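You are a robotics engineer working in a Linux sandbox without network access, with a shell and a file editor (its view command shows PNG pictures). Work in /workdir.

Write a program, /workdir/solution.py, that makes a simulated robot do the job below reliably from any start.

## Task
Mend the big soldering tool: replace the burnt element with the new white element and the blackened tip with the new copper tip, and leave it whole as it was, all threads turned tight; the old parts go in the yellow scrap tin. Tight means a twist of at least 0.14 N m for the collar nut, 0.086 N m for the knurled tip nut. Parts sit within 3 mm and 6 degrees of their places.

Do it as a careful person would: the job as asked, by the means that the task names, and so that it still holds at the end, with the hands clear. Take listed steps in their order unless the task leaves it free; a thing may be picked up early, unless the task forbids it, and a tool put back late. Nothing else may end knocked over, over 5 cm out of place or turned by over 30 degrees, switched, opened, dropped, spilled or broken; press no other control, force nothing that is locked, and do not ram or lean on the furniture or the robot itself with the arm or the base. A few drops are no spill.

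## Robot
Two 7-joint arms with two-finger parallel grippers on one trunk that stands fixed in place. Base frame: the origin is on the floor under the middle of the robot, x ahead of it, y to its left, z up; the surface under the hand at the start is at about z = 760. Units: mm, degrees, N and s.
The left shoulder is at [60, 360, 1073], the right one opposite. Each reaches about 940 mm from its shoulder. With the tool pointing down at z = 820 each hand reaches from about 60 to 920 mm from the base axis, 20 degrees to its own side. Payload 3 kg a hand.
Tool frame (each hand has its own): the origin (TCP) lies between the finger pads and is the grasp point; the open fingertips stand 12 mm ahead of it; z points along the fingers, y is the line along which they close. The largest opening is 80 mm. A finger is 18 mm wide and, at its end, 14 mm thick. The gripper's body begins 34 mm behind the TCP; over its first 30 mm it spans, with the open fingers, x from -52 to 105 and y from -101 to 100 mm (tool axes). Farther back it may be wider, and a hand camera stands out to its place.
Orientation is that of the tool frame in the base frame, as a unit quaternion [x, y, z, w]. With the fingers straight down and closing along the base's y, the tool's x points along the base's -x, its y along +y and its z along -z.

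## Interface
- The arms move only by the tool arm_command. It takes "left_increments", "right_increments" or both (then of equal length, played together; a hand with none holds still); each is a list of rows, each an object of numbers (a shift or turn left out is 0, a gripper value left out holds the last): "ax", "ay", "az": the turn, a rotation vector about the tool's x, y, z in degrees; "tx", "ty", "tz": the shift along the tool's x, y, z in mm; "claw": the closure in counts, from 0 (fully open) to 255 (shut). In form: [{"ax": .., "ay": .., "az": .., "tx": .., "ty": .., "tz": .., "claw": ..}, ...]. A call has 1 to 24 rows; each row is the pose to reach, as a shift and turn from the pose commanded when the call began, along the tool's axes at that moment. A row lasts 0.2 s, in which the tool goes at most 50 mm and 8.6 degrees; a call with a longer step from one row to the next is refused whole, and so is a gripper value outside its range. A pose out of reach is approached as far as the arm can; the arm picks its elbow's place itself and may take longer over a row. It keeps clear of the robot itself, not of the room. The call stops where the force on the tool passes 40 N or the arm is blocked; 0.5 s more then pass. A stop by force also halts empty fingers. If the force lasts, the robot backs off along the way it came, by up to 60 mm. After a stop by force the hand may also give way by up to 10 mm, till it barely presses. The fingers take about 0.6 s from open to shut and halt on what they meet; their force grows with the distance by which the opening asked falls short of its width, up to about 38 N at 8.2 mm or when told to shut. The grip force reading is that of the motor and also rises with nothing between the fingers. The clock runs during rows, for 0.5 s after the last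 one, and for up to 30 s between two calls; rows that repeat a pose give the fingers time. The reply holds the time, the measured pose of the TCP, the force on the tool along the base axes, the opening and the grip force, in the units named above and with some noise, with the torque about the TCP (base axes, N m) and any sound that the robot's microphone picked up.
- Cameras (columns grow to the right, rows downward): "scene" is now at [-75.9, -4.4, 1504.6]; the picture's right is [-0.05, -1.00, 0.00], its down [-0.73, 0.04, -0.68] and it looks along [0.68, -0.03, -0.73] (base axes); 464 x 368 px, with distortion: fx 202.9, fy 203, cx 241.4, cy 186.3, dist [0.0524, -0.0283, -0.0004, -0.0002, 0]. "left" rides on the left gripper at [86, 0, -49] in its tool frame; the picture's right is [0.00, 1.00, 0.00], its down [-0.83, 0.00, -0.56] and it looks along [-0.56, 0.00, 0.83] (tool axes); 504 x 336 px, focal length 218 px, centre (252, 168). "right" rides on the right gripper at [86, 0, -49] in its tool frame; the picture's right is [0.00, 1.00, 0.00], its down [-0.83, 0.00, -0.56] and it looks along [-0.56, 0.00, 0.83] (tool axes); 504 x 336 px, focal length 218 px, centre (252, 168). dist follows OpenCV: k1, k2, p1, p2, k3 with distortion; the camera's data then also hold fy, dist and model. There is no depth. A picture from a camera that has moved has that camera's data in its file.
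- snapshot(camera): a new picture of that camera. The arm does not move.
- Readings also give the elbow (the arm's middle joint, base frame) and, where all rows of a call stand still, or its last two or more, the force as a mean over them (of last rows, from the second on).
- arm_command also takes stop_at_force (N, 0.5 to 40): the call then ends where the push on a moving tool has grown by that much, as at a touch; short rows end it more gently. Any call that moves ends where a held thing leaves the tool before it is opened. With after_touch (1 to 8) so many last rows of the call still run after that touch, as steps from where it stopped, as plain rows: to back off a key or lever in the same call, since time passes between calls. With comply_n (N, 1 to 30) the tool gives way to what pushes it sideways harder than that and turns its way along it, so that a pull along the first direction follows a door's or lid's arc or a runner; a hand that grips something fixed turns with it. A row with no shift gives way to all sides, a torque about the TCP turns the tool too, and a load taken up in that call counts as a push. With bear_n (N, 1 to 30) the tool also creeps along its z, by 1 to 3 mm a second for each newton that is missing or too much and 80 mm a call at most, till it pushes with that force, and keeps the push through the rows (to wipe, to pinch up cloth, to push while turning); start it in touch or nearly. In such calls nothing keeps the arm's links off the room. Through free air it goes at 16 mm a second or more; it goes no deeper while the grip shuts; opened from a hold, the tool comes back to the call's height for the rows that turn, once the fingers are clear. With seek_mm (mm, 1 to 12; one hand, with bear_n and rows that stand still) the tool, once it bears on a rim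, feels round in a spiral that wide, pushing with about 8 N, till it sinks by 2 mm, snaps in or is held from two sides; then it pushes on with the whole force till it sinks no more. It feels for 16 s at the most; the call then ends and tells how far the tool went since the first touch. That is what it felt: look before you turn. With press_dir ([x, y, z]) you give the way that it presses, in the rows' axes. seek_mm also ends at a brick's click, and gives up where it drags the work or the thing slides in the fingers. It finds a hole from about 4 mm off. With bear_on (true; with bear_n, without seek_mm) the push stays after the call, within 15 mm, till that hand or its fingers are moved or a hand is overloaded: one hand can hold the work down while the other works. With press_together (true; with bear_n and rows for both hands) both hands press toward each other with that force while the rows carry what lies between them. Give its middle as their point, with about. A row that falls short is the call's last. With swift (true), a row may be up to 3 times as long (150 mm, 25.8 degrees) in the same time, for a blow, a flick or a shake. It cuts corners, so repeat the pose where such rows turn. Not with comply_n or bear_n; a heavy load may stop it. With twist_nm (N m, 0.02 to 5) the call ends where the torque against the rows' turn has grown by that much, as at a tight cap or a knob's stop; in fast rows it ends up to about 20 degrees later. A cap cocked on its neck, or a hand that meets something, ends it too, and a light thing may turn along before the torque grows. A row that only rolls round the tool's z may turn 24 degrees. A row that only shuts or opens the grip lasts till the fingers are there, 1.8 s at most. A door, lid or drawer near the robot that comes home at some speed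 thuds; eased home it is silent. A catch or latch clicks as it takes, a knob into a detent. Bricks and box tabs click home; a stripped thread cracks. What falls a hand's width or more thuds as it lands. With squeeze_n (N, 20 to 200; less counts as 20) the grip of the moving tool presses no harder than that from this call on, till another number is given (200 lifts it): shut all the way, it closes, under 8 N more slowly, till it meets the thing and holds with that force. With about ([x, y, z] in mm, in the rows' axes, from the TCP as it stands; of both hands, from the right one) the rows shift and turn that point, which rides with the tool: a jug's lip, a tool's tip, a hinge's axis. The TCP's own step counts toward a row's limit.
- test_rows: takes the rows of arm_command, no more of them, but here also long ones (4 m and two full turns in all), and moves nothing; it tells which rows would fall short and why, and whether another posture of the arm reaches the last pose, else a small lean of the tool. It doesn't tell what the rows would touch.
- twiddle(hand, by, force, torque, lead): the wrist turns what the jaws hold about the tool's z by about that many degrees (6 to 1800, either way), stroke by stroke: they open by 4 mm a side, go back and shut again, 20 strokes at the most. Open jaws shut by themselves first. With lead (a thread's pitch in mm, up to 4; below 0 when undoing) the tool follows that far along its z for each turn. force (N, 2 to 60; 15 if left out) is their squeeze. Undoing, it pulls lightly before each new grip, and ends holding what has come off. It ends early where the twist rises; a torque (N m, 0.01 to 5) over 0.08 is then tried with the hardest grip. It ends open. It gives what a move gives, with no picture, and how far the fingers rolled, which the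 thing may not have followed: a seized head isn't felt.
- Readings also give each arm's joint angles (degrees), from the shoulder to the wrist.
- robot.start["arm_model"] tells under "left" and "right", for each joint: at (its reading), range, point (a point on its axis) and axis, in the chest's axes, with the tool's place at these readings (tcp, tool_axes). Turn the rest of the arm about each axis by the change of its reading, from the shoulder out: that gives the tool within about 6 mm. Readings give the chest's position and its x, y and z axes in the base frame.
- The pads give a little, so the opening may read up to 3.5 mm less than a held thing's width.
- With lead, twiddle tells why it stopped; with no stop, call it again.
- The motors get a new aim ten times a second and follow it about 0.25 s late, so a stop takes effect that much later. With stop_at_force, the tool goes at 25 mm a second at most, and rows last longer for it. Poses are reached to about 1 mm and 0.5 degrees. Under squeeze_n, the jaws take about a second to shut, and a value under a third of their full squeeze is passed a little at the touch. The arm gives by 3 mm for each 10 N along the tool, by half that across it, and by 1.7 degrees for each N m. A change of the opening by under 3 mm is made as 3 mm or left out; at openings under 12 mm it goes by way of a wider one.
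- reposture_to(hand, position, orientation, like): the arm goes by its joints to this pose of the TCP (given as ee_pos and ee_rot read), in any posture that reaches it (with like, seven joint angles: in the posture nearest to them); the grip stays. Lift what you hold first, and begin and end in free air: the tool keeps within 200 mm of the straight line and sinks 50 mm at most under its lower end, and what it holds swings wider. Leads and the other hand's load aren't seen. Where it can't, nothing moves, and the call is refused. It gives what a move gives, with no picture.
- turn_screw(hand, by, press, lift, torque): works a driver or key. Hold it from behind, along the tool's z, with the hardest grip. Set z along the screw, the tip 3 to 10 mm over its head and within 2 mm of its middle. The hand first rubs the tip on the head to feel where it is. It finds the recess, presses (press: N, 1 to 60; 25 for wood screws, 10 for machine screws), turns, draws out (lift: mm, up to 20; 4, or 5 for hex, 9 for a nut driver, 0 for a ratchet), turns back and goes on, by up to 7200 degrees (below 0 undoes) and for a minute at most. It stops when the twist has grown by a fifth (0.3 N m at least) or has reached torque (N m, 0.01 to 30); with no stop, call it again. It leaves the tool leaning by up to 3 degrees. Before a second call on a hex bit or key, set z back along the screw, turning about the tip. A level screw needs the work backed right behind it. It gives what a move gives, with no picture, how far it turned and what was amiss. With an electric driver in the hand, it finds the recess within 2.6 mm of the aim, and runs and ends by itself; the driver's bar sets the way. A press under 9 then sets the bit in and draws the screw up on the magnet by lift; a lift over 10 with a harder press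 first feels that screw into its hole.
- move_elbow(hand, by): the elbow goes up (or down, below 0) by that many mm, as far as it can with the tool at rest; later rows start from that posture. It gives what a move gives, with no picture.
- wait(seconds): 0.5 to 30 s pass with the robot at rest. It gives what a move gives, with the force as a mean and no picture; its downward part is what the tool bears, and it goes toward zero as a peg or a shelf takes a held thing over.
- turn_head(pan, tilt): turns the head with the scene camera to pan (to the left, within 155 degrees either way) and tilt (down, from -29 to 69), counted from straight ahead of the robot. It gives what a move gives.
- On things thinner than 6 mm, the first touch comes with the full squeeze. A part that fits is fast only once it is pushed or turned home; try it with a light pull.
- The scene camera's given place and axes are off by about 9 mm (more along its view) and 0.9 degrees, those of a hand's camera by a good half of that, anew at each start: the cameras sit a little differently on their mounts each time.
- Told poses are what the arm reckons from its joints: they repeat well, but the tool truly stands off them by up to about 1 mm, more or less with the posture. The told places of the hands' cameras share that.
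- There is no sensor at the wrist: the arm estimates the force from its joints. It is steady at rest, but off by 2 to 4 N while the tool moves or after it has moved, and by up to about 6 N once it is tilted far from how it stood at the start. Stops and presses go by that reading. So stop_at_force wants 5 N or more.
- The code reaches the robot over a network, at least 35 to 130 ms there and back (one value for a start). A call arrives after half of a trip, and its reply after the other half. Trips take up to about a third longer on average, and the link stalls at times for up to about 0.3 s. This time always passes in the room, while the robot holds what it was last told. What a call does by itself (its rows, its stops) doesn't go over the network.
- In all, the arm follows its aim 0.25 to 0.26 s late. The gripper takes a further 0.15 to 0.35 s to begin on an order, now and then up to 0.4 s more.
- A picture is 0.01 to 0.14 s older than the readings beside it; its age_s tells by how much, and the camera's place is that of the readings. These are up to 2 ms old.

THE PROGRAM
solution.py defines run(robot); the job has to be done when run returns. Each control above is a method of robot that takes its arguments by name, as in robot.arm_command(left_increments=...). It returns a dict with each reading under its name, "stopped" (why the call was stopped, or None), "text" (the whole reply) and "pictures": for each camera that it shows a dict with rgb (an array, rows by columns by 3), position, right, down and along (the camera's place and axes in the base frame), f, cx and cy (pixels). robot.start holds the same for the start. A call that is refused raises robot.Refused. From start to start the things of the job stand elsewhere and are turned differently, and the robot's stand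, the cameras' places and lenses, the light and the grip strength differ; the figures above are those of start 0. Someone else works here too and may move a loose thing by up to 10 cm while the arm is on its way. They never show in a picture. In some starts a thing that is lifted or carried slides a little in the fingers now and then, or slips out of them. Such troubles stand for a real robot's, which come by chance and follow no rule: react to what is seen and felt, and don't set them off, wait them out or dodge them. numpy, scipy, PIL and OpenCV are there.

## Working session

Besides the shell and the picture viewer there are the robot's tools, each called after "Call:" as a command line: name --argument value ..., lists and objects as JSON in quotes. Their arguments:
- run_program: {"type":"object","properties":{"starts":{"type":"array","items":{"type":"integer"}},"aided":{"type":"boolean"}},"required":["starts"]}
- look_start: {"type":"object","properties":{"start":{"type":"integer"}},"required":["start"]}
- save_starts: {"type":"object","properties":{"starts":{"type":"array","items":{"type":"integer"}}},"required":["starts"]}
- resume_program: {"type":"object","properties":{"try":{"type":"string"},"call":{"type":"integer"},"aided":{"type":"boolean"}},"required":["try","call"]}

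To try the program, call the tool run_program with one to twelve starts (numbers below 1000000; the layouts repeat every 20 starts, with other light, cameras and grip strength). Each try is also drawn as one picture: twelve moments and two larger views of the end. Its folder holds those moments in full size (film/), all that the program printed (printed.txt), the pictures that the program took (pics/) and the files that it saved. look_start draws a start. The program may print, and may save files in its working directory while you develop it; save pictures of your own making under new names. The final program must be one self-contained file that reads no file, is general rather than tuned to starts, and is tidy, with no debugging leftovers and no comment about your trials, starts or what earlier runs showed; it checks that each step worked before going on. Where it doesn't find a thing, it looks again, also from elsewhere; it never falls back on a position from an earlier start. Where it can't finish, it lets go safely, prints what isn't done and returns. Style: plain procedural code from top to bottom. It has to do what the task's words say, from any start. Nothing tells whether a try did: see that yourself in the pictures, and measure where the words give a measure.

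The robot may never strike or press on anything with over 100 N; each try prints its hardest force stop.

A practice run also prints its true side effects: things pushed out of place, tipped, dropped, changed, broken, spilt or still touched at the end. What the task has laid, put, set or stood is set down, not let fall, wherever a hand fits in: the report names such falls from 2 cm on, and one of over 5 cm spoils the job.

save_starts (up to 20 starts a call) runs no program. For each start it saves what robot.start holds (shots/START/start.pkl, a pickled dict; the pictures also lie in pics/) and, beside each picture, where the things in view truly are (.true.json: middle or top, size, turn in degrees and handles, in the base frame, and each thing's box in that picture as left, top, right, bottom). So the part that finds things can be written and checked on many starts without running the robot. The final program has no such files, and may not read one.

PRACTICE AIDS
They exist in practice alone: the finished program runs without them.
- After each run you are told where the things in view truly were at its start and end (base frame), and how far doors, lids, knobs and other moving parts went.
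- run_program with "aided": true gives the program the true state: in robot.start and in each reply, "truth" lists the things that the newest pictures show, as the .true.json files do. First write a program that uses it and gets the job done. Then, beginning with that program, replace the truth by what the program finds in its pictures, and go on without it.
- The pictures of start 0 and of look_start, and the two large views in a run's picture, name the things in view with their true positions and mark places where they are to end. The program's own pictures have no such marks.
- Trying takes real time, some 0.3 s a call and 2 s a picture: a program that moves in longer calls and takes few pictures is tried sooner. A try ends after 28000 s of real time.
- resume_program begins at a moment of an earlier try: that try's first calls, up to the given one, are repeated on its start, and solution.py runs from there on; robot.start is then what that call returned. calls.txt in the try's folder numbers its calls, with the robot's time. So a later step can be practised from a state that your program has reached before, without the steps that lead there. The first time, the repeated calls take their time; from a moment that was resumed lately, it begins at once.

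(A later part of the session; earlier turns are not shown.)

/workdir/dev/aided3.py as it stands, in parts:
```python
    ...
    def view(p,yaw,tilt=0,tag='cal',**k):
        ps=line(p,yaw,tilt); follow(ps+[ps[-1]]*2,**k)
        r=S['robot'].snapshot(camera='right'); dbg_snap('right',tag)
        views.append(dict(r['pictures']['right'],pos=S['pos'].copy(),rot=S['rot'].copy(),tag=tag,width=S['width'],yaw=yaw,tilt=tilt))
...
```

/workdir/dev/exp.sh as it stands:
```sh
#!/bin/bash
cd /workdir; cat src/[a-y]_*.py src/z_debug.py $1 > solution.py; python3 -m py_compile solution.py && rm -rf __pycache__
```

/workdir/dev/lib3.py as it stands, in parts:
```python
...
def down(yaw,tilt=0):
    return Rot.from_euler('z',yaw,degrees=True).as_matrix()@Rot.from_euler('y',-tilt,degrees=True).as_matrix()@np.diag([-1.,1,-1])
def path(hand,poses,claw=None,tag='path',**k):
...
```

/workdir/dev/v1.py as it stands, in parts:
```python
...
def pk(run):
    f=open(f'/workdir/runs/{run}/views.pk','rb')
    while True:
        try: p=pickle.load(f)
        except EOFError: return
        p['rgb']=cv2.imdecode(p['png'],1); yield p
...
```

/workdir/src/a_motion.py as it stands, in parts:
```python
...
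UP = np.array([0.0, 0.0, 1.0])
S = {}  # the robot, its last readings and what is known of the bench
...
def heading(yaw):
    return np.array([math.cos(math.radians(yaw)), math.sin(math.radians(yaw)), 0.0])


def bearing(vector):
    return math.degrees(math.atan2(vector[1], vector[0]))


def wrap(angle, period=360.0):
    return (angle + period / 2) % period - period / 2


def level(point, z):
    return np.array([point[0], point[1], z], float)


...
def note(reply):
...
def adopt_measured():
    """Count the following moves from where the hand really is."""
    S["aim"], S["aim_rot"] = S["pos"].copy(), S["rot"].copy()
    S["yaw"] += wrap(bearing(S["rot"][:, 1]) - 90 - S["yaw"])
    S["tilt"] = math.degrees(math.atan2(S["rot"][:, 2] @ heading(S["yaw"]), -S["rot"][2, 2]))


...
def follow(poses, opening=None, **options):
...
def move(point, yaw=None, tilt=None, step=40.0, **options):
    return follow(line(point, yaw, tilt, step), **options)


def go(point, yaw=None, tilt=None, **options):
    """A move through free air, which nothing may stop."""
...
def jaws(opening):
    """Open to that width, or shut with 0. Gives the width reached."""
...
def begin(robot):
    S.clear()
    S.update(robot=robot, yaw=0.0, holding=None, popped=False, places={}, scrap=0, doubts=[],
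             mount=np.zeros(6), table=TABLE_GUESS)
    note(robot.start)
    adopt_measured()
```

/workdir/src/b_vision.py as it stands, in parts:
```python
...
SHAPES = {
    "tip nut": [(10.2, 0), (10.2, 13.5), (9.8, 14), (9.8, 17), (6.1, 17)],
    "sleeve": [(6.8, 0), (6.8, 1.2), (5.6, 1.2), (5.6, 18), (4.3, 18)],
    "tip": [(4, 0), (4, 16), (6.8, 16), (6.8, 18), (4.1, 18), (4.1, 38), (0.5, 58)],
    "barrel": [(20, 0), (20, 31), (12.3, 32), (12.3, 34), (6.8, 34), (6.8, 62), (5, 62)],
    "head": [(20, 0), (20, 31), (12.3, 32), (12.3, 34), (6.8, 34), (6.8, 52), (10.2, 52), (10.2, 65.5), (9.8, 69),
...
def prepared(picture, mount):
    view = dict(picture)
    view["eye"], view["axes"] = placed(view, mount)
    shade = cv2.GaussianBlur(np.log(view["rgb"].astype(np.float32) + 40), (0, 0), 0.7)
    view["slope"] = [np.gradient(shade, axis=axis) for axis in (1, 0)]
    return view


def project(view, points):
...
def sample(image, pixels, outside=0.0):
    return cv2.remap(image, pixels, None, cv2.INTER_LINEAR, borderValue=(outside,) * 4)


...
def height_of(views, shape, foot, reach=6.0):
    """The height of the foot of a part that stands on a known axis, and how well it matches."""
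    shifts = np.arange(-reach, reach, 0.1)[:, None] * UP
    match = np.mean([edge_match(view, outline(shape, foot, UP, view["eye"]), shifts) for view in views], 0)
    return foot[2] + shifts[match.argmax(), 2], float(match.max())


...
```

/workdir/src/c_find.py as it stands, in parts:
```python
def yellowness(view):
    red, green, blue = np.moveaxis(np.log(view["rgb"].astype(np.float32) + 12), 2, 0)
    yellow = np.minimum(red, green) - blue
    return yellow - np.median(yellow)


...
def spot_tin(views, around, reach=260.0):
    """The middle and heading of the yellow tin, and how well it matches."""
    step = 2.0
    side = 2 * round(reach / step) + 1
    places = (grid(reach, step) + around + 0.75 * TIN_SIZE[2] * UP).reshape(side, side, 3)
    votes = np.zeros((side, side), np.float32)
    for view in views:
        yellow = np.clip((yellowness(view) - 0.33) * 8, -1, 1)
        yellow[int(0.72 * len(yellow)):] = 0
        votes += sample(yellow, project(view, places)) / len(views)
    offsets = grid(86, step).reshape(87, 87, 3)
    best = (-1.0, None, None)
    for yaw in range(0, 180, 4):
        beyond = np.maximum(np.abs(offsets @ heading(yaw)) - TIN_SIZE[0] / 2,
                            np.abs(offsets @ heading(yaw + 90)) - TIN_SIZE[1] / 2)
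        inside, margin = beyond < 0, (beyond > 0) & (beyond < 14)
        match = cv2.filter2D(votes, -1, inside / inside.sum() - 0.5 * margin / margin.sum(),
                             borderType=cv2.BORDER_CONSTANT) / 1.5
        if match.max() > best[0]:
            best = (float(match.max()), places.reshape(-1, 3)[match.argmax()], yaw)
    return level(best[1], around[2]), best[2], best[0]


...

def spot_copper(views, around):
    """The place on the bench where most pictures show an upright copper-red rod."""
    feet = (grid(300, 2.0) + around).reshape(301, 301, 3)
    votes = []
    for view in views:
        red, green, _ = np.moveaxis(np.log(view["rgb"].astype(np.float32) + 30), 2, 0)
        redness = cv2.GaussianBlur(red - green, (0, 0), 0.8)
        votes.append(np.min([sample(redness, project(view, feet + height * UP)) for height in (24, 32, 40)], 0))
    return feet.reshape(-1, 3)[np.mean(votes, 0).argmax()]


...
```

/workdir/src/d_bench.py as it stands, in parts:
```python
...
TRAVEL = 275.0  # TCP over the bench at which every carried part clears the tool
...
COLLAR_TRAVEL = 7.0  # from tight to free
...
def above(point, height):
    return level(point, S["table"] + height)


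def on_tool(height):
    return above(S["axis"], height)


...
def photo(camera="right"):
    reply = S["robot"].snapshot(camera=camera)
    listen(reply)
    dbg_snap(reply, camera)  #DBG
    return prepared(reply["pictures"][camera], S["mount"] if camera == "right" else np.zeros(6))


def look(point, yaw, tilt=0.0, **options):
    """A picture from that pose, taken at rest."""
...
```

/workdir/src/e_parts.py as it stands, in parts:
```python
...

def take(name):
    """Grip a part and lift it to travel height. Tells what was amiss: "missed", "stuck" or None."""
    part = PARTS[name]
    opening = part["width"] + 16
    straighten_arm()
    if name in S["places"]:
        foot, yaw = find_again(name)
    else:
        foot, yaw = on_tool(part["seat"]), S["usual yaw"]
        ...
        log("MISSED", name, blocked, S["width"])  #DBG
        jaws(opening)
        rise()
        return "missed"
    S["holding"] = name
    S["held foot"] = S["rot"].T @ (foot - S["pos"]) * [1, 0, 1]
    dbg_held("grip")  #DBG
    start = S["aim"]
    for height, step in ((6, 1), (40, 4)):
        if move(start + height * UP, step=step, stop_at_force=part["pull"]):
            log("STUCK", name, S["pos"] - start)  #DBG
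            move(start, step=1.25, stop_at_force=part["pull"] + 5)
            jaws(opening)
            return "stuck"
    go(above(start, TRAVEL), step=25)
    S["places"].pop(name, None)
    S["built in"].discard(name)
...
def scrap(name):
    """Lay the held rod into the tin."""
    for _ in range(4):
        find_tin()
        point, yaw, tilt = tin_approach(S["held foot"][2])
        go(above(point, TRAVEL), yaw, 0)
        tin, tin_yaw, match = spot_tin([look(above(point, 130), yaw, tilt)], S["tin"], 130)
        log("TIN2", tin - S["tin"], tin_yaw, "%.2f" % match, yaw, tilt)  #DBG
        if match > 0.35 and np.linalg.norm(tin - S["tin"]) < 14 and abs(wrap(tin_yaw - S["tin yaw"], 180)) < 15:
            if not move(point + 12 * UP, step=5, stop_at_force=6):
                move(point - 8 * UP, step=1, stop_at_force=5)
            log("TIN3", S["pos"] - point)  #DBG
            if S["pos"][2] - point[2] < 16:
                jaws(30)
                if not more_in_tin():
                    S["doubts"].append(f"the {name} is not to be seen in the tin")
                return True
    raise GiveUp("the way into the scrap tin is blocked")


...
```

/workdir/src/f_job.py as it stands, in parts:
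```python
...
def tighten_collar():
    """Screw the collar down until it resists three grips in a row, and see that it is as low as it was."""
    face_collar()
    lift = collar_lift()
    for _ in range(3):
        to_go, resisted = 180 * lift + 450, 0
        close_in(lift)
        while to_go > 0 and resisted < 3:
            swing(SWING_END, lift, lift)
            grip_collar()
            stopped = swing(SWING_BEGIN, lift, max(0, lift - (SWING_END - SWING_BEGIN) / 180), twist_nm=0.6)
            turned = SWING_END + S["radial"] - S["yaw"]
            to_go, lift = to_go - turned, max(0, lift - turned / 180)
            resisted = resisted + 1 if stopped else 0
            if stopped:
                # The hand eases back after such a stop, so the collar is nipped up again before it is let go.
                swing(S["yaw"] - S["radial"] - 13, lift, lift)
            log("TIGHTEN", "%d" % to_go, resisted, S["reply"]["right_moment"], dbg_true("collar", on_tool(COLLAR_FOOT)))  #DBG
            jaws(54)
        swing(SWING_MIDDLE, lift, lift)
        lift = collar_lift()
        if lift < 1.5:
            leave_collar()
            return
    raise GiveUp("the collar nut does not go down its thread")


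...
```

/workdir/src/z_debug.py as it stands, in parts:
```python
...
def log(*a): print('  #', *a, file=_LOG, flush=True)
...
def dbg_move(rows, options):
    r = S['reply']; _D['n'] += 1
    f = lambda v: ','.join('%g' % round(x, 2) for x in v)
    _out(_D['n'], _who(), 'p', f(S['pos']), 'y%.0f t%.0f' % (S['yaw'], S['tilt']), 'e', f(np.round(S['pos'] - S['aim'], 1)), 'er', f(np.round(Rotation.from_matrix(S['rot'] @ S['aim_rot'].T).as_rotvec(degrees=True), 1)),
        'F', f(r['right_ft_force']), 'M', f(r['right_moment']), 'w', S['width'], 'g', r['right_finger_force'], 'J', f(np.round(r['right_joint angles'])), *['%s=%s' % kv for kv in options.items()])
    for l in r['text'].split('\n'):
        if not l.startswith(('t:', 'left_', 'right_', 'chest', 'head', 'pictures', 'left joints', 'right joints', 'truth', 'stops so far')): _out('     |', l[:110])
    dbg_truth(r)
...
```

View /workdir/pics/tin2.png

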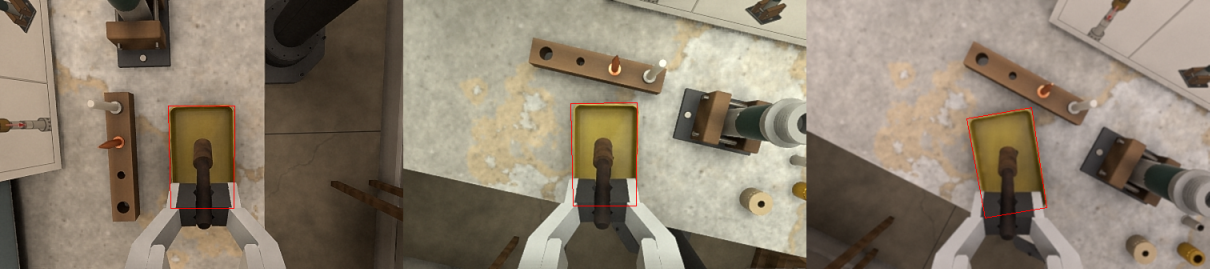

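Call:
resume_program --try "036_start60" --call 251 --aided true

```text
start 60: the program ran to its end; ended at 414 s after 9 calls; force stops 0; side effects: none; picture: runs/037_start60/film.png
truly, at the start (base frame, mm): steel barrel middle [566.0, -142.0, 907.0], turned -135.0 degrees; vented heat shield middle [566.0, -142.0, 894.0], turned -135.0 degrees; copper tip middle [686.0, -64.0, 790.0], turned 45.0 degrees; tip sleeve middle [566.0, -142.0, 949.0], turned -135.0 degrees; white element middle [658.0, -92.0, 793.0], turned 45.0 degrees; collar nut middle [566.0, -142.0, 867.0], turned -135.0 degrees; knurled tip nut middle [566.0, -142.0, 936.0], turned -135.0 degrees; blackened tip middle [566.0, -142.0, 951.0], turned -135.0 degrees; scrap top [534.0, -53.0, 764.0], turned 58.0 degrees; soldering tool leaflet middle [691.0, -305.0, 888.0], turned -135.0 degrees; dispenser cold tap lever middle [902.0, -89.0, 1021.0], turned to -0.0 degrees (shut 0.0, open 25.0)
truly, at the end (base frame, mm): steel barrel middle [566.0, -142.0, 907.0], turned -118.0 degrees; vented heat shield middle [567.0, -142.0, 894.0], turned -110.0 degrees; copper tip middle [686.0, -64.0, 790.0], turned 45.0 degrees; tip sleeve middle [471.0, -201.0, 769.0], turned -120.0 degrees; white element middle [658.0, -92.0, 793.0], turned 45.0 degrees; collar nut middle [566.0, -142.0, 874.0], turned 131.0 degrees; knurled tip nut middle [432.0, -190.0, 768.0], turned 39.0 degrees; blackened tip middle [541.0, -42.0, 769.0], turned -33.0 degrees; scrap top [534.0, -53.0, 764.0], turned 58.0 degrees; soldering tool leaflet middle [691.0, -305.0, 888.0], turned -135.0 degrees; yellow scrap tin middle [534.0, -53.0, 771.0], turned 58.0 degrees; dispenser hot tap lever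 middle [980.0, -12.0, 1021.0], turned to -0.0 degrees (shut 0.0, open 25.0)
truly, parts that move: dispenser cold tap lever turns from 0 (shut) to 25 (open) degrees: -0 at the start, -0 to -0 on the way, -0 at the end; dispenser hot tap lever turns from 0 (shut) to 25 (open) degrees: -0 at the start, -0 to -0 on the way, -0 at the end
```

```bash
cd /workdir && sed 's/ er [^ ]*//; s/ M [^ ]*//; s/ J [^ ]*//' runs/037_start60/log.txt | cut -c1-200; ls runs/037_start60/pics | tail -12
```

```text
1 run p 566.5,-141.1,962.1 y-10 t0 e 0.2,0.3,-0.9 F -0.1,-0.2,-2.3 w 29.2 g 0.1 stop_at_force=12
      T barrel:566,-142,876-938/-118/0 shield:567,-142,878-910/-110/0 copper:686,-64,761-819/45/0 sleeve:471,-201,760-778/-120/0 white:658,-92,760-826/45/0 collar:566,-142,858-890/131/0 knurled:432,-1
2 run p 565.9,-141.4,996.7 y-10 t0 e -0.4,0,-0.3 F 0.1,0.4,-2.3 w 29.2 g 0.1 stop_at_force=12
3 snap right run
4 run p 565.8,-141.3,1017.8 y-10 t0 e -0.5,0.1,-1.2 F 0.1,0.3,-1.7 w 29.2 g 0.1
5 snap right run
6 run p 565.7,-141.3,1035 y-10 t0 e -0.6,0.1,-0.7 F -1,0,-2.1 w 29.2 g 0.1
7 snap right run
8 run p 565.6,-141.4,1034.8 y-10 t0 e -0.7,0,-0.9 F -1,-0.1,-1.8 w 29.2 g 0.1
9 snap right run
295_right.json
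295_right.png
298_right.json
298_right.png
300_right.json
300_right.png
302_right.json
302_right.png
```

```bash
cd /workdir; cat > dev/exp6.py <<'E'

def run(robot):
    begin(robot); S.update(table=760.7, axis=np.array([565.9, -141.5, 851.0]), yaw=-10.0)
    adopt_measured(); move(S['aim'] - 22 * UP, step=5, stop_at_force=8); jaws(0); start = S['aim'].copy()
    for h, step in ((6, 1), (40, 4)):
        move(start + h * UP, step=step, stop_at_force=12)
    photo(); go(start + 62 * UP, step=25); photo()
    go(above(start, TRAVEL), step=25); photo()
    note(robot.wait(seconds=2)); dbg_move([], {}); photo()
E
dev/exp.sh dev/exp6.py
```

```text
(no output)
```

Call:
resume_program --try "036_start60" --call 251 --aided true

```text
start 60: the program ran to its end; ended at 417 s after 11 calls; force stops 0; side effects: bi barrel is still touched; picture: runs/038_start60/film.png
truly, at the start (base frame, mm): steel barrel middle [566.0, -142.0, 907.0], turned -135.0 degrees; vented heat shield middle [566.0, -142.0, 894.0], turned -135.0 degrees; copper tip middle [686.0, -64.0, 790.0], turned 45.0 degrees; tip sleeve middle [566.0, -142.0, 949.0], turned -135.0 degrees; white element middle [658.0, -92.0, 793.0], turned 45.0 degrees; collar nut middle [566.0, -142.0, 867.0], turned -135.0 degrees; knurled tip nut middle [566.0, -142.0, 936.0], turned -135.0 degrees; blackened tip middle [566.0, -142.0, 951.0], turned -135.0 degrees; scrap top [534.0, -53.0, 764.0], turned 58.0 degrees; soldering tool leaflet middle [691.0, -305.0, 888.0], turned -135.0 degrees; dispenser cold tap lever middle [902.0, -89.0, 1021.0], turned to -0.0 degrees (shut 0.0, open 25.0)
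truly, at the end (base frame, mm): ceramic spacer middle [566.0, -141.0, 868.0], turned -127.0 degrees; steel barrel middle [566.0, -141.0, 1007.0], turned -121.0 degrees; vented heat shield middle [566.0, -141.0, 994.0], turned -113.0 degrees; copper tip middle [686.0, -64.0, 790.0], turned 45.0 degrees; tip sleeve middle [471.0, -201.0, 769.0], turned -120.0 degrees; white element middle [658.0, -92.0, 793.0], turned 45.0 degrees; collar nut middle [566.0, -141.0, 967.0], turned 131.0 degrees; knurled tip nut middle [432.0, -190.0, 768.0], turned 39.0 degrees; burnt element middle [566.0, -141.0, 883.0], turned -128.0 degrees; blackened tip middle [541.0, -42.0, 769.0], turned -33.0 degrees; scrap top [534.0, -53.0, 764.0], turned 58.0 degrees; soldering tool leaflet middle [691.0, -305.0, 888.0], turned -135.0 degrees; yellow scrap tin middle [534.0, -53.0, 771.0], turned 58.0 degrees; dispenser cold tap lever middle [902.0, -89.0, 1021.0], turned to -0.0 degrees (shut 0.0, open 25.0); dispenser hot tap lever middle [980.0, -12.0, 1021.0], turned to -0.0 degrees (shut 0.0, open 25.0)
truly, parts that move: dispenser cold tap lever turns from 0 (shut) to 25 (open) degrees: -0 at the start, -0 to -0 on the way, -0 at the end; dispenser hot tap lever turns from 0 (shut) to 25 (open) degrees: -0 at the start, -0 to -0 on the way, -0 at the end
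```

```bash
cd /workdir && sed 's/ er [^ ]*//; s/ M [^ ]*//; s/ J [^ ]*//' runs/038_start60/log.txt | cut -c1-170; cat > dev/v4.py <<'E'
from v1 import *
ims=[cv2.resize(p['rgb'][120:300,172:332,::-1],None,fx=1.8,fy=1.8,interpolation=cv2.INTER_CUBIC) for p in pk(sys.argv[1])]
cv2.imwrite('/workdir/pics/v4.png',np.hstack(ims[:4]))
E
cd dev && python3 v4.py 038_start60
```

```text
1 run p 566.4,-141.1,933.8 y-10 t0 e 0.1,0.3,-1.2 F 0,0.6,-1.5 w 29.2 g 0.1 stop_at_force=8
      T barrel:566,-142,876-938/-118/0 shield:567,-142,878-910/-110/0 copper:686,-64,761-819/45/0 sleeve:471,-201,760-778/-120/0 white:658,-92,760-826/45/0 collar:566,-14
2 jaws<run p 566.2,-141.2,934.8 y-10 t0 e -0.1,0.2,-0.2 F 0.1,0.9,-1.9 w 12.9 g 30.5
      T barrel:566,-141,876-938/-121/0 shield:566,-141,878-910/-112/0 collar:566,-141,858-890/131/0
3 run p 565.9,-141.2,940.6 y-10 t0 e -0.4,0.2,-0.4 F 0.5,0.3,-3.4 w 12.9 g 30.1 stop_at_force=12
      T barrel:566,-141,882-944/-121/0 shield:566,-141,884-916/-113/0
4 run p 565.8,-141.2,974.7 y-10 t0 e -0.5,0.2,-0.3 F 0.5,0.1,-3.2 w 12.9 g 29.9 stop_at_force=12
      T barrel:566,-141,916-978/-121/0 shield:566,-141,918-950/-113/0 collar:566,-141,891-922/131/0
5 snap right run
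      T burnt:566,-141,850-916/-135/0
6 run p 565.5,-141.4,996.6 y-10 t0 e -0.8,0,-0.4 F -0.6,0.7,-3.4 w 12.9 g 30.4
      T barrel:565,-141,938-1000/-121/0 shield:566,-141,940-972/-113/0 collar:566,-141,913-944/131/0
7 snap right run
8 run p 565.6,-141.4,1035.4 y-10 t0 e -0.7,0,-0.3 F 0.5,1.1,-3.8 w 12.9 g 29.7
      T barrel:565,-141,977-1039/-121/0 shield:566,-141,979-1011/-113/0 collar:566,-141,952-983/131/0
9 snap right run
      T barrel:566,-141,976-1038/-121/0 shield:566,-141,978-1010/-113/0 collar:566,-141,951-983/131/0
10 run p 565.7,-141.3,1034.9 y-10 t0 e -0.6,0.1,-0.8 F 0.6,1.1,-3.4 w 12.9 g 30.4
     | heard: thud
      T burnt:566,-141,850-916/-128/0
11 snap right run
      T spacer:566,-141,860-876/-127/0
```

View /workdir/pics/v4.png

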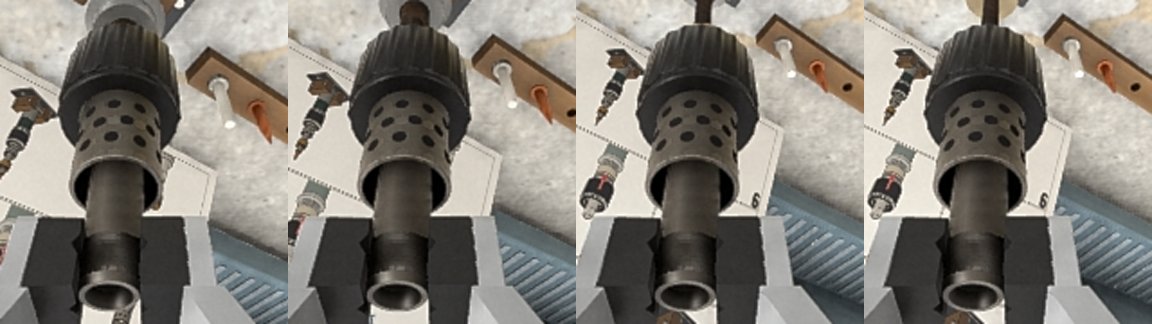

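```bash
cd /workdir; cat > dev/exp6.py <<'E'

def tan(view):
    near = level(view['eye'] - S['axis'], 0); near /= np.linalg.norm(near)
    pts = np.array([on_tool(h) + 14 * heading(bearing(near) + a) for h in (103, 106, 109, 112) for a in (-40, -20, 0, 20, 40)])
    y = sample(yellowness(view), project(view, pts[None]))[0]
    log('TAN %.2f' % np.median(y), 'edge %.1f %.2f' % height_of([view], SHAPES['spacer'], on_tool(100), 2))
def run(robot):
    begin(robot); S.update(table=760.7, axis=np.array([565.9, -141.5, 851.0]), yaw=-10.0)
    adopt_measured(); move(S['aim'] - 22 * UP, step=5, stop_at_force=8); jaws(0); start = S['aim'].copy()
    for k in range(3):
        for h, step in ((6, 1), (40, 4)):
            move(start + h * UP, step=step, stop_at_force=12)
        tan(look(S['aim'], S['yaw']))
        if k == 0:
            for j in range(3):
                p = S['aim'].copy()
                follow([(p + dz * UP, S['yaw'], 0) for dz in (6, -8, 6, -8, 6, -8, 0, 0)])
                tan(photo())
        move(start + 3 * UP, step=1.25, stop_at_force=6); move(start - 3 * UP, step=1, stop_at_force=5)
E
dev/exp.sh dev/exp6.py
```

```text
(no output)
```

Call:
resume_program --try "036_start60" --call 251 --aided true

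```text
start 60: the program ran to its end; ended at 445 s after 27 calls; force stops 0; side effects: bi barrel is still touched; picture: runs/039_start60/film.png
truly, at the start (base frame, mm): steel barrel middle [566.0, -142.0, 907.0], turned -135.0 degrees; vented heat shield middle [566.0, -142.0, 894.0], turned -135.0 degrees; copper tip middle [686.0, -64.0, 790.0], turned 45.0 degrees; tip sleeve middle [566.0, -142.0, 949.0], turned -135.0 degrees; white element middle [658.0, -92.0, 793.0], turned 45.0 degrees; collar nut middle [566.0, -142.0, 867.0], turned -135.0 degrees; knurled tip nut middle [566.0, -142.0, 936.0], turned -135.0 degrees; blackened tip middle [566.0, -142.0, 951.0], turned -135.0 degrees; scrap top [534.0, -53.0, 764.0], turned 58.0 degrees; soldering tool leaflet middle [691.0, -305.0, 888.0], turned -135.0 degrees; dispenser cold tap lever middle [902.0, -89.0, 1021.0], turned to -0.0 degrees (shut 0.0, open 25.0)
truly, at the end (base frame, mm): steel barrel middle [566.0, -141.0, 907.0], turned -122.0 degrees; vented heat shield middle [567.0, -141.0, 894.0], turned -110.0 degrees; copper tip middle [686.0, -64.0, 790.0], turned 45.0 degrees; tip sleeve middle [471.0, -201.0, 769.0], turned -120.0 degrees; white element middle [658.0, -92.0, 793.0], turned 45.0 degrees; collar nut middle [566.0, -142.0, 874.0], turned 130.0 degrees; knurled tip nut middle [432.0, -190.0, 768.0], turned 39.0 degrees; blackened tip middle [541.0, -42.0, 769.0], turned -33.0 degrees; scrap top [534.0, -53.0, 764.0], turned 58.0 degrees; yellow scrap tin middle [534.0, -53.0, 771.0], turned 58.0 degrees; soldering tool leaflet middle [691.0, -305.0, 888.0], turned -135.0 degrees; dispenser cold tap lever middle [902.0, -89.0, 1021.0], turned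 to -0.0 degrees (shut 0.0, open 25.0); dispenser hot tap lever middle [980.0, -12.0, 1021.0], turned to -0.0 degrees (shut 0.0, open 25.0)
truly, parts that move: dispenser cold tap lever turns from 0 (shut) to 25 (open) degrees: -0 at the start, -0 to -0 on the way, -0 at the end; dispenser hot tap lever turns from 0 (shut) to 25 (open) degrees: -0 at the start, -0 to -0 on the way, -0 at the end
```

```bash
cd /workdir && sed 's/ er [^ ]*//; s/ M [^ ]*//; s/ J [^ ]*//' runs/039_start60/log.txt | grep -v "T barrel" | cut -c1-130; sed -i 's/\[120:300,172:332,::-1\]/[70:220,182:322,::-1]/; s/ims\[:4\]/ims[:6]/; s/fx=1.8,fy=1.8/fx=1.4,fy=1.4/' dev/v4.py; cd dev && python3 v4.py 039_start60
```

```text
1 run p 566.4,-141.1,933.8 y-10 t0 e 0.1,0.3,-1.2 F 0,0.6,-1.5 w 29.2 g 0.1 stop_at_force=8
2 jaws<run p 566.2,-141.2,934.8 y-10 t0 e -0.1,0.2,-0.2 F 0.1,0.9,-1.9 w 12.9 g 30.5
3 run p 565.9,-141.2,940.6 y-10 t0 e -0.4,0.2,-0.4 F 0.5,0.3,-3.4 w 12.9 g 30.1 stop_at_force=12
4 run p 565.8,-141.2,974.7 y-10 t0 e -0.5,0.2,-0.3 F 0.5,0.1,-3.2 w 12.9 g 29.9 stop_at_force=12
5 look<run p 565.7,-141.2,974.3 y-10 t0 e -0.6,0.2,-0.7 F 0.4,0.1,-3.2 w 12.9 g 30.2
6 snap right look<run
      T burnt:566,-141,850-916/-135/0
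  # TAN -0.01 edge 860.2 0.08
7 run p 565.9,-141.7,974.6 y-10 t0 e -0.4,-0.3,-0.4 F 1.3,-0.3,-3.6 w 12.9 g 30.3
8 snap right run
      T spacer:566,-142,860-876/-126/0
  # TAN 0.13 edge 858.7 0.01
9 run p 566.1,-141.4,974.5 y-10 t0 e -0.2,0,-0.5 F 0.5,-0.4,-2.8 w 12.9 g 29.6
10 snap right run
      T collar:567,-141,891-923/131/0
  # TAN 0.15 edge 861.6 0.05
11 run p 566,-141.4,974.7 y-10 t0 e -0.3,0,-0.3 F -0.4,0.3,-2.4 w 12.9 g 29.9
      T collar:567,-141,891-922/131/0
12 snap right run
  # TAN 0.14 edge 860.8 0.04
13 run p 566.2,-141.3,950 y-10 t0 e -0.1,0.1,-0.3 F 0,0.5,-1.3 w 12.9 g 30.1 stop_at_force=6
      T spacer:566,-141,860-876/-126/0 barrel:566,-141,891-953/-121/0 shield:566,-141,893-925/-113/0 collar:566,-141,866-898/131/0
14 run p 566,-141.1,937.3 y-10 t0 e -0.3,0.3,-0.7 F 0.3,-0.5,-2 w 12.9 g 30.6 stop_at_force=6
      T spacer:566,-141,860-876/-132/0 barrel:566,-141,878-940/-121/0 shield:566,-141,880-912/-110/0 collar:566,-142,858-890/130/0
15 run p 566.1,-141.3,935 y-10 t0 e -0.2,0.1,0 F 0.4,-0.3,-1.5 w 12.9 g 29.9 stop_at_force=5
     | stopped in row 6 (right hand): the force on the tool changed by as much as was asked; the commanded pose now l
16 run p 565.9,-141.1,940.8 y-10 t0 e -0.4,0.3,-0.2 F 0.9,-0.3,-3.4 w 12.9 g 29.9 stop_at_force=12
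17 run p 565.7,-141.4,942.2 y-10 t0 e -0.6,0,0 F 0.4,-0.1,-2.4 w 12.9 g 29.6 stop_at_force=12
     | stopped in row 3 (right hand): the force on the tool changed by as much as was asked; the commanded pose now l
18 look<run p 565.6,-141.5,942.2 y-10 t0 e -0.7,-0.1,0 F 0.4,-0.2,-2.4 w 12.9 g 29.7
19 snap right look<run
  # TAN 0.05 edge 861.9 0.15
20 run p 565.4,-141.3,938.4 y-10 t0 e -0.9,0.1,0.4 F 0.3,0.4,-2.5 w 12.9 g 30.5 stop_at_force=6
21 run p 565.8,-141.3,934.8 y-10 t0 e -0.5,0.1,0 F 0.4,0.5,-1.9 w 12.9 g 30.3 stop_at_force=5
     | stopped in row 6 (right hand): the force on the tool changed by as much as was asked; the commanded pose now l
22 run p 565.4,-141.3,940.6 y-10 t0 e -0.9,0.1,-0.4 F 1.2,0.7,-3.1 w 12.9 g 29.2 stop_at_force=12
23 run p 565.8,-141.6,942.4 y-10 t0 e -0.5,-0.2,0 F 0.5,0.5,-2.4 w 12.9 g 29.9 stop_at_force=12
     | stopped in row 3 (right hand): the force on the tool changed by as much as was asked; the commanded pose now l
24 look<run p 565.7,-141.4,942.4 y-10 t0 e -0.6,0,0 F 1,0.6,-2.7 w 12.9 g 30.1
      T shield:566,-141,885-917/-110/0
25 snap right look<run
  # TAN 0.05 edge 861.8 0.17
26 run p 565.9,-141.7,937.8 y-10 t0 e -0.4,-0.3,-0.2 F 1.1,0.7,-1.9 w 12.9 g 29.6 stop_at_force=6
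27 run p 566.3,-141.5,934.8 y-10 t0 e 0,-0.1,0 F 0.9,0.6,-1.5 w 12.9 g 30.3 stop_at_force=5
     | stopped in row 6 (right hand): the force on the tool changed by as much as was asked; the commanded pose now l
```

View /workdir/pics/v4.png

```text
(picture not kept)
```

```bash
cd /workdir; python3 - <<'E'
def sub(f, a, b):
    s=open(f).read()
    if b in s: return
    assert s.count(a)==1, (f,a,s.count(a))
    open(f,'w').write(s.replace(a,b))
sub('src/c_find.py','''        yellow[int(0.72 * len(yellow)):] = 0
''','''        rows, columns = np.indices(yellow.shape) - np.array([view["cy"], view["cx"]])[:, None, None]
        yellow[(rows > 56) | (rows > 0) & (np.abs(columns) < 16)] = 0  # fingers and held part
''')
sub('src/c_find.py','''def spot_copper(views, around):''','''def warmth(view, points):
    """How much redder than blue the picture is at those points."""
    red, _, blue = np.log(sample(view["rgb"].astype(np.float32), project(view, points[None]))[0] + 12).T
    return float(np.median(red - blue))


def spot_copper(views, around):''')
E
cat > dev/v5.py <<'E'
from v1 import *
for run in ('039_start60',):
    for p in list(pk(run))[:4]:
        s=p['S']; v=prepared(p,s['mount'])
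        ring=np.array([heading(bearing(v['eye']-s['axis'])+a) for a in range(-40,41,10)])
        print('%.2f %.2f'%(warmth(v,level(s['axis'],s['table']+107)+14*ring),warmth(v,level(s['axis'],s['table']+92)+19*ring)),end=' | ')
print()
for d in sorted(glob.glob('/workdir/runs/03[46]*')):
    run=os.path.basename(d); o=[]; seen=set(); w=''
    for p in pk(run):
        s=p['S']; t=p['truth'].get('yellow scrap tin')
        kind='T' if p['who'].startswith('look<scrap') else 'O' if 'find_tin' in p['who'] else None
        if kind and (kind,s['holding']) not in seen and t:
            seen.add((kind,s['holding'])); v=prepared(p,s['mount']); tin,y,m=spot_tin([v],level(s['tin'],s['table']),130)
            o.append('%s%.0f/%d/%.2f'%(kind,np.linalg.norm(tin[:2]-t['centre'][:2]),wrap(y-t['yaw'],180),m))
        if p['who'].startswith('look<build_in') and 'new element' in s['built in'] and 'spacer' not in s['built in'] and not w:
            v=prepared(p,s['mount']); ring=np.array([heading(bearing(v['eye']-s['axis'])+a) for a in range(-40,41,10)])
            w='spacer %.2f %.2f'%(warmth(v,level(s['axis'],s['table']+107)+14*ring),warmth(v,level(s['axis'],s['table']+92)+19*ring))
    print(run,*o,w)
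E
cd dev && python3 v5.py
```

```text
0.07 0.06 | 0.31 0.11 | 0.31 0.10 | 0.33 0.10 | 
034_start40 O2/2/0.93 T2/-2/0.40 O2/2/0.88 O1/2/0.89 T1/-2/0.42 spacer 0.26 -0.08
034_start45 O2/-2/0.89 T2/2/0.42 O2/-2/0.78 O2/-2/0.77 T2/2/0.48 spacer 0.44 0.14
034_start47 O0/-1/0.92 T0/-1/0.43 O0/-1/0.83 O0/-1/0.81 T2/-1/0.47 spacer 0.35 0.05
034_start48 O2/-1/0.85 T3/-1/0.39 O2/-1/0.76 O2/-1/0.76 T3/3/0.40 spacer 0.39 0.08
036_start60 O1/-2/0.93 T1/2/0.44 O1/-2/0.88 
036_start61 O1/-1/0.91 T2/-1/0.45 O1/-1/0.83 O1/-1/0.83 T1/-1/0.49 spacer 0.42 0.10
036_start62 O2/0/0.88 T2/0/0.41 O2/0/0.78 O2/0/0.79 T2/0/0.47 spacer 0.35 0.06
036_start63 O1/-1/0.94 T2/-1/0.55 O1/-1/0.88 O1/-1/0.88 T2/-1/0.60 spacer 0.21 -0.10
036_start64 O1/1/0.79 T1/1/0.44 O1/1/0.68 O1/1/0.74 T2/1/0.47 spacer 0.30 -0.00
036_start67 O2/-1/0.89 T2/-1/0.47 O2/-1/0.78 O2/-1/0.79 T1/-1/0.54 
036_start71 O1/1/0.75 T1/1/0.48 O1/1/0.61 O1/1/0.61 T1/1/0.52 
036_start73 O2/-1/0.92 T0/-1/0.56 O2/-1/0.83 O2/-1/0.85 T0/-1/0.58 spacer 0.43 0.12
```

```bash
cd /workdir && python3 - <<'E'
def sub(f, a, b):
    s=open(f).read()
    if b in s: return
    assert s.count(a)==1, (f,a,s.count(a))
    open(f,'w').write(s.replace(a,b))
E_='src/e_parts.py'
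sub(E_,'if match > 0.35 and np.linalg.norm(tin','if match > 0.25 and np.linalg.norm(tin')
sub(E_,'for height, step in ((6, 1), (40, 4)):','for height, step in ((6, 1), (38, 4)):')
sub(E_,'''    go(above(start, TRAVEL), step=25)
''','''    if name in ("barrel", "head") and name not in S["places"]:
        leave_spacer()
    go(above(start, TRAVEL), step=25)
''')
sub(E_,'''def take(name):''','''def leave_spacer():
    """The spacer can ride up inside the collar. Shake it down while it is still threaded on the element."""
    for _ in range(5):
        follow([(S["aim"] - depth * UP, S["yaw"], 0) for depth in (14, 0, 14, 0, 14, 0, 0, 0)])
        view = photo()
        ring = np.array([heading(bearing(view["eye"] - S["axis"]) + turn) for turn in range(-40, 41, 10)])
        log("SPACER", "%.2f" % (warmth(view, on_tool(107) + 14 * ring) - warmth(view, on_tool(92) + 19 * ring)))  #DBG
        if warmth(view, on_tool(107) + 14 * ring) > warmth(view, on_tool(92) + 19 * ring) + 0.1:
            return
    S["doubts"].append("the spacer was not to be seen under the lifted collar")


def take(name):''')
E
for s in 61 62 63 64 73; do echo "== $s: $(grep "CAUGHT\|MISSED\|STUCK\|DROPPED\|heard\|leant\|SEARCH\|# NUT\|# COLLAR\|reposture" runs/036_start$s/log.txt | sed 's/.*reposture.*/R/; s/  # //; s/ true.*//; s/ *| heard: //' | tr '\n' ';' | cut -c1-420)"; done; grep -h "# BUILT\|# CLOSE\|# HIGH" runs/03[46]_*/log.txt | sed 's/ true.*//' | python3 -c "
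import sys,re,collections
D=collections.defaultdict(list)
for l in sys.stdin:
    m=re.match(r'\s+# (BUILT|CLOSE|HIGH) ([a-z ]+) ',l); r=l[m.end():]
    r=r.split(']')[-1].split(); D[m[1],m[2].strip()].append(float(r[1] if m[1]=='BUILT' else r[0]))
print(*['%s %s %.2f/%.2f;'%(*k,min(v),sorted(v)[len(v)//2]) for k,v in sorted(D.items())])"; grep -h "# TOOL\|# NEW" runs/03[46]_*/log.txt | awk '/TOOL/{printf "%s %s,%s,%s",(NR>1?";":""),$3,$4,$5} /NEW/{printf " %s",$NF}'; echo; for s in 61 62 63 64 73; do grep "TIGHTEN" runs/036_start$s/log.txt | awk '{printf "%s/%s/%s ",$3,$4,$(NF-2)}' | awk '{print $1,"...",$(NF-4),$(NF-3),$(NF-2),$(NF-1),$NF}'; done
```

```text
== 61: pop;COLLAR 91.2 0.36;snap;CAUGHT spacer 11.8;pop;MISSED sleeve None 0.0;R;SEARCH sleeve [ 356.7 -176.5  759.9] 0.32;R;NUT 0.9 0.23;COLLAR 94.5 0.36;snap;COLLAR 96.3 0.36;COLLAR 91.7 0.38;
== 62: pop;R;COLLAR 88.9 0.39;R;R;snap;R;MISSED tip nut None 0.0;SEARCH tip nut [ 438.  -133.   760.9] 0.48;R;pop;snap;pop;NUT 0.7 0.29;COLLAR 95.6 0.36;snap;COLLAR 96.6 0.36;COLLAR 90.9 0.39;COLLAR 89.3 0.39;
== 63: pop;COLLAR 91.8 0.37;R;snap;R;pop;NUT 0.9 0.26;COLLAR 97.7 0.36;snap;R;COLLAR 98.1 0.37;COLLAR 89.2 0.37;
== 64: pop;COLLAR 89.6 0.36;R;snap;pop;CAUGHT spacer 11.8;CAUGHT tip nut 11.7;R;NUT -0.3 0.29;COLLAR 96.1 0.35;snap;COLLAR 96.7 0.35;COLLAR 89.6 0.36;
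== 73: pop;COLLAR 89.7 0.38;CAUGHT new element 8.7;snap;pop;CAUGHT barrel 39.5;R;NUT -0.3 0.29;COLLAR 93.7 0.37;snap;pop;COLLAR 95.5 0.37;R;snap;COLLAR 97.1 0.37;COLLAR 90.3 0.41;
BUILT barrel 0.30/0.34; BUILT head 0.32/0.35; BUILT new element 0.14/0.19; BUILT new tip 0.32/0.38; BUILT sleeve 0.15/0.20; BUILT spacer 0.17/0.26; BUILT tip nut 0.24/0.26; CLOSE barrel 0.45/0.46; CLOSE head 0.42/0.43; CLOSE new element 0.34/0.37; CLOSE new tip 0.38/0.40; CLOSE sleeve 0.23/0.42; CLOSE spacer 0.24/0.38; CLOSE tip nut 0.45/0.48; HIGH barrel 0.45/0.46; HIGH head 0.43/0.44; HIGH new element 0.30/0.34; HIGH new tip 0.34/0.38; HIGH sleeve 0.06/0.43; HIGH spacer 0.26/0.39; HIGH tip nut 0.06/0.48;
 0.92,0.36,174 0.25 0.33; 0.86,0.37,165 0.28 0.34; 0.99,0.37,150 0.33 0.37; 1.10,0.38,100 0.37 0.38; 1.09,0.37,133 0.30 0.29; 1.10,0.36,228 0.27 0.31; 1.06,0.40,112 0.40 0.36; 0.96,0.36,200 0.27 0.33; 0.96,0.38,187 0.33 0.34; 1.07,0.39,92 0.33 0.31; 1.10,0.38,146 0.37 0.33; 0.90,0.38,185 0.32 0.38
1278/0/-100 ... 198/0/-99 108/0/172 101/1/168 83/2/168 -6/0/168
1620/0/133 ... 307/2/42 304/3/42 795/1/42 780/2/42 761/3/42
1493/0/-126 ... 511/0/-73 421/0/-164 358/1/144 343/2/144 328/3/144
1620/0/-109 ... 540/0/-110 450/0/160 446/1/159 440/2/159 437/3/159
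1620/0/-47 ... 633/0/9 543/0/-79 480/1/-140 471/2/-140 460/3/-140
```

```bash
cd /workdir && python3 - <<'E'
def sub(f, a, b):
    s=open(f).read()
    if b in s: return
    assert s.count(a)==1, (f,a,s.count(a))
    open(f,'w').write(s.replace(a,b))
F='src/f_job.py'
sub(F,'''    for _ in range(3):
        to_go, resisted = 180 * lift + 450, 0
''','''    for allowed in (2.0, 2.6, 3.2):
        to_go, resisted = 180 * COLLAR_TRAVEL + 360, 0
''')
sub(F,"        if lift < 1.5:\n","        if lift < allowed:\n")
sub(F,'"""Screw the collar down until it resists three grips in a row, and see that it is as low as it was."""','"""Screw the collar down till it resists thrice or the fingers slip round it, and see that it is down."""')
E
cat > dev/nutturns.py <<'E'
import sys,re,glob
w=lambda a:(a+180)%360-180
for d in sorted(sum((glob.glob(f'/workdir/runs/{t}_*') for t in sys.argv[1:]),[])):
    T={};on=False;o=[];last=None;pend=False
    for l in open(d+'/log.txt'):
        if 'STEP' in l: on='tighten the tip nut' in l
        if l.startswith('      T '):
            for m in re.finditer(r'(\S+):(-?\d+),(-?\d+),(-?\d+)-(-?\d+)/(-?\d+)/(-?\d+)',l): T[m[1]]=tuple(map(int,m.groups()[1:]))
        elif on and re.match(r'\d+ ',l):
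            if pend: o.append('%d/%d'%(T['knurled'][2]-928,w(T['barrel'][4]-last))); pend=False
            if 'bear_n' in l: pend=True; last=T['barrel'][4]
    if o: print(d[-11:],*o)
E
python3 dev/nutturns.py 034 036
```

```text
034_start40 3/-2 3/-1 2/-2 2/-1 1/-1 1/-2 0/-3 0/-3 0/-148 0/-179 0/-170 0/-177
034_start45 3/0 3/-1 2/-1 2/0 1/-4 1/-2 0/-4 0/-1 0/-168 0/-179 0/-160 0/-177
034_start47 3/-3 3/-4 2/-1 2/-3 1/-1 1/-5 0/-5 0/-3 0/-159 0/-171 0/-163 0/-170
034_start48 3/-2 3/-5 2/0 2/-9 1/-5 1/-2 0/-5 0/-4 0/-147 0/-179 0/-169 0/-178
036_start61 3/-1 3/-4 2/-1 2/-1 1/-3 1/0 0/-3 0/-2 0/-165 0/-179 0/-169 0/-178
036_start62 3/-1 3/0 2/-1 2/-1 1/-1 1/-2 0/0 0/-3 0/-155 0/-179 0/-169 0/-178
036_start63 3/-1 3/-1 2/0 2/-1 1/-2 1/-1 0/0 0/-2 0/-163 0/-179 0/-166 0/-177
036_start64 3/-4 3/-2 2/-1 2/-4 1/0 1/-1 0/-1 0/-4 0/-162 0/-179 0/-168 0/-178
036_start73 3/0 3/-4 2/0 2/-3 1/0 1/-1 0/-4 0/-4 0/-165 0/-180 0/-169 0/-178
```

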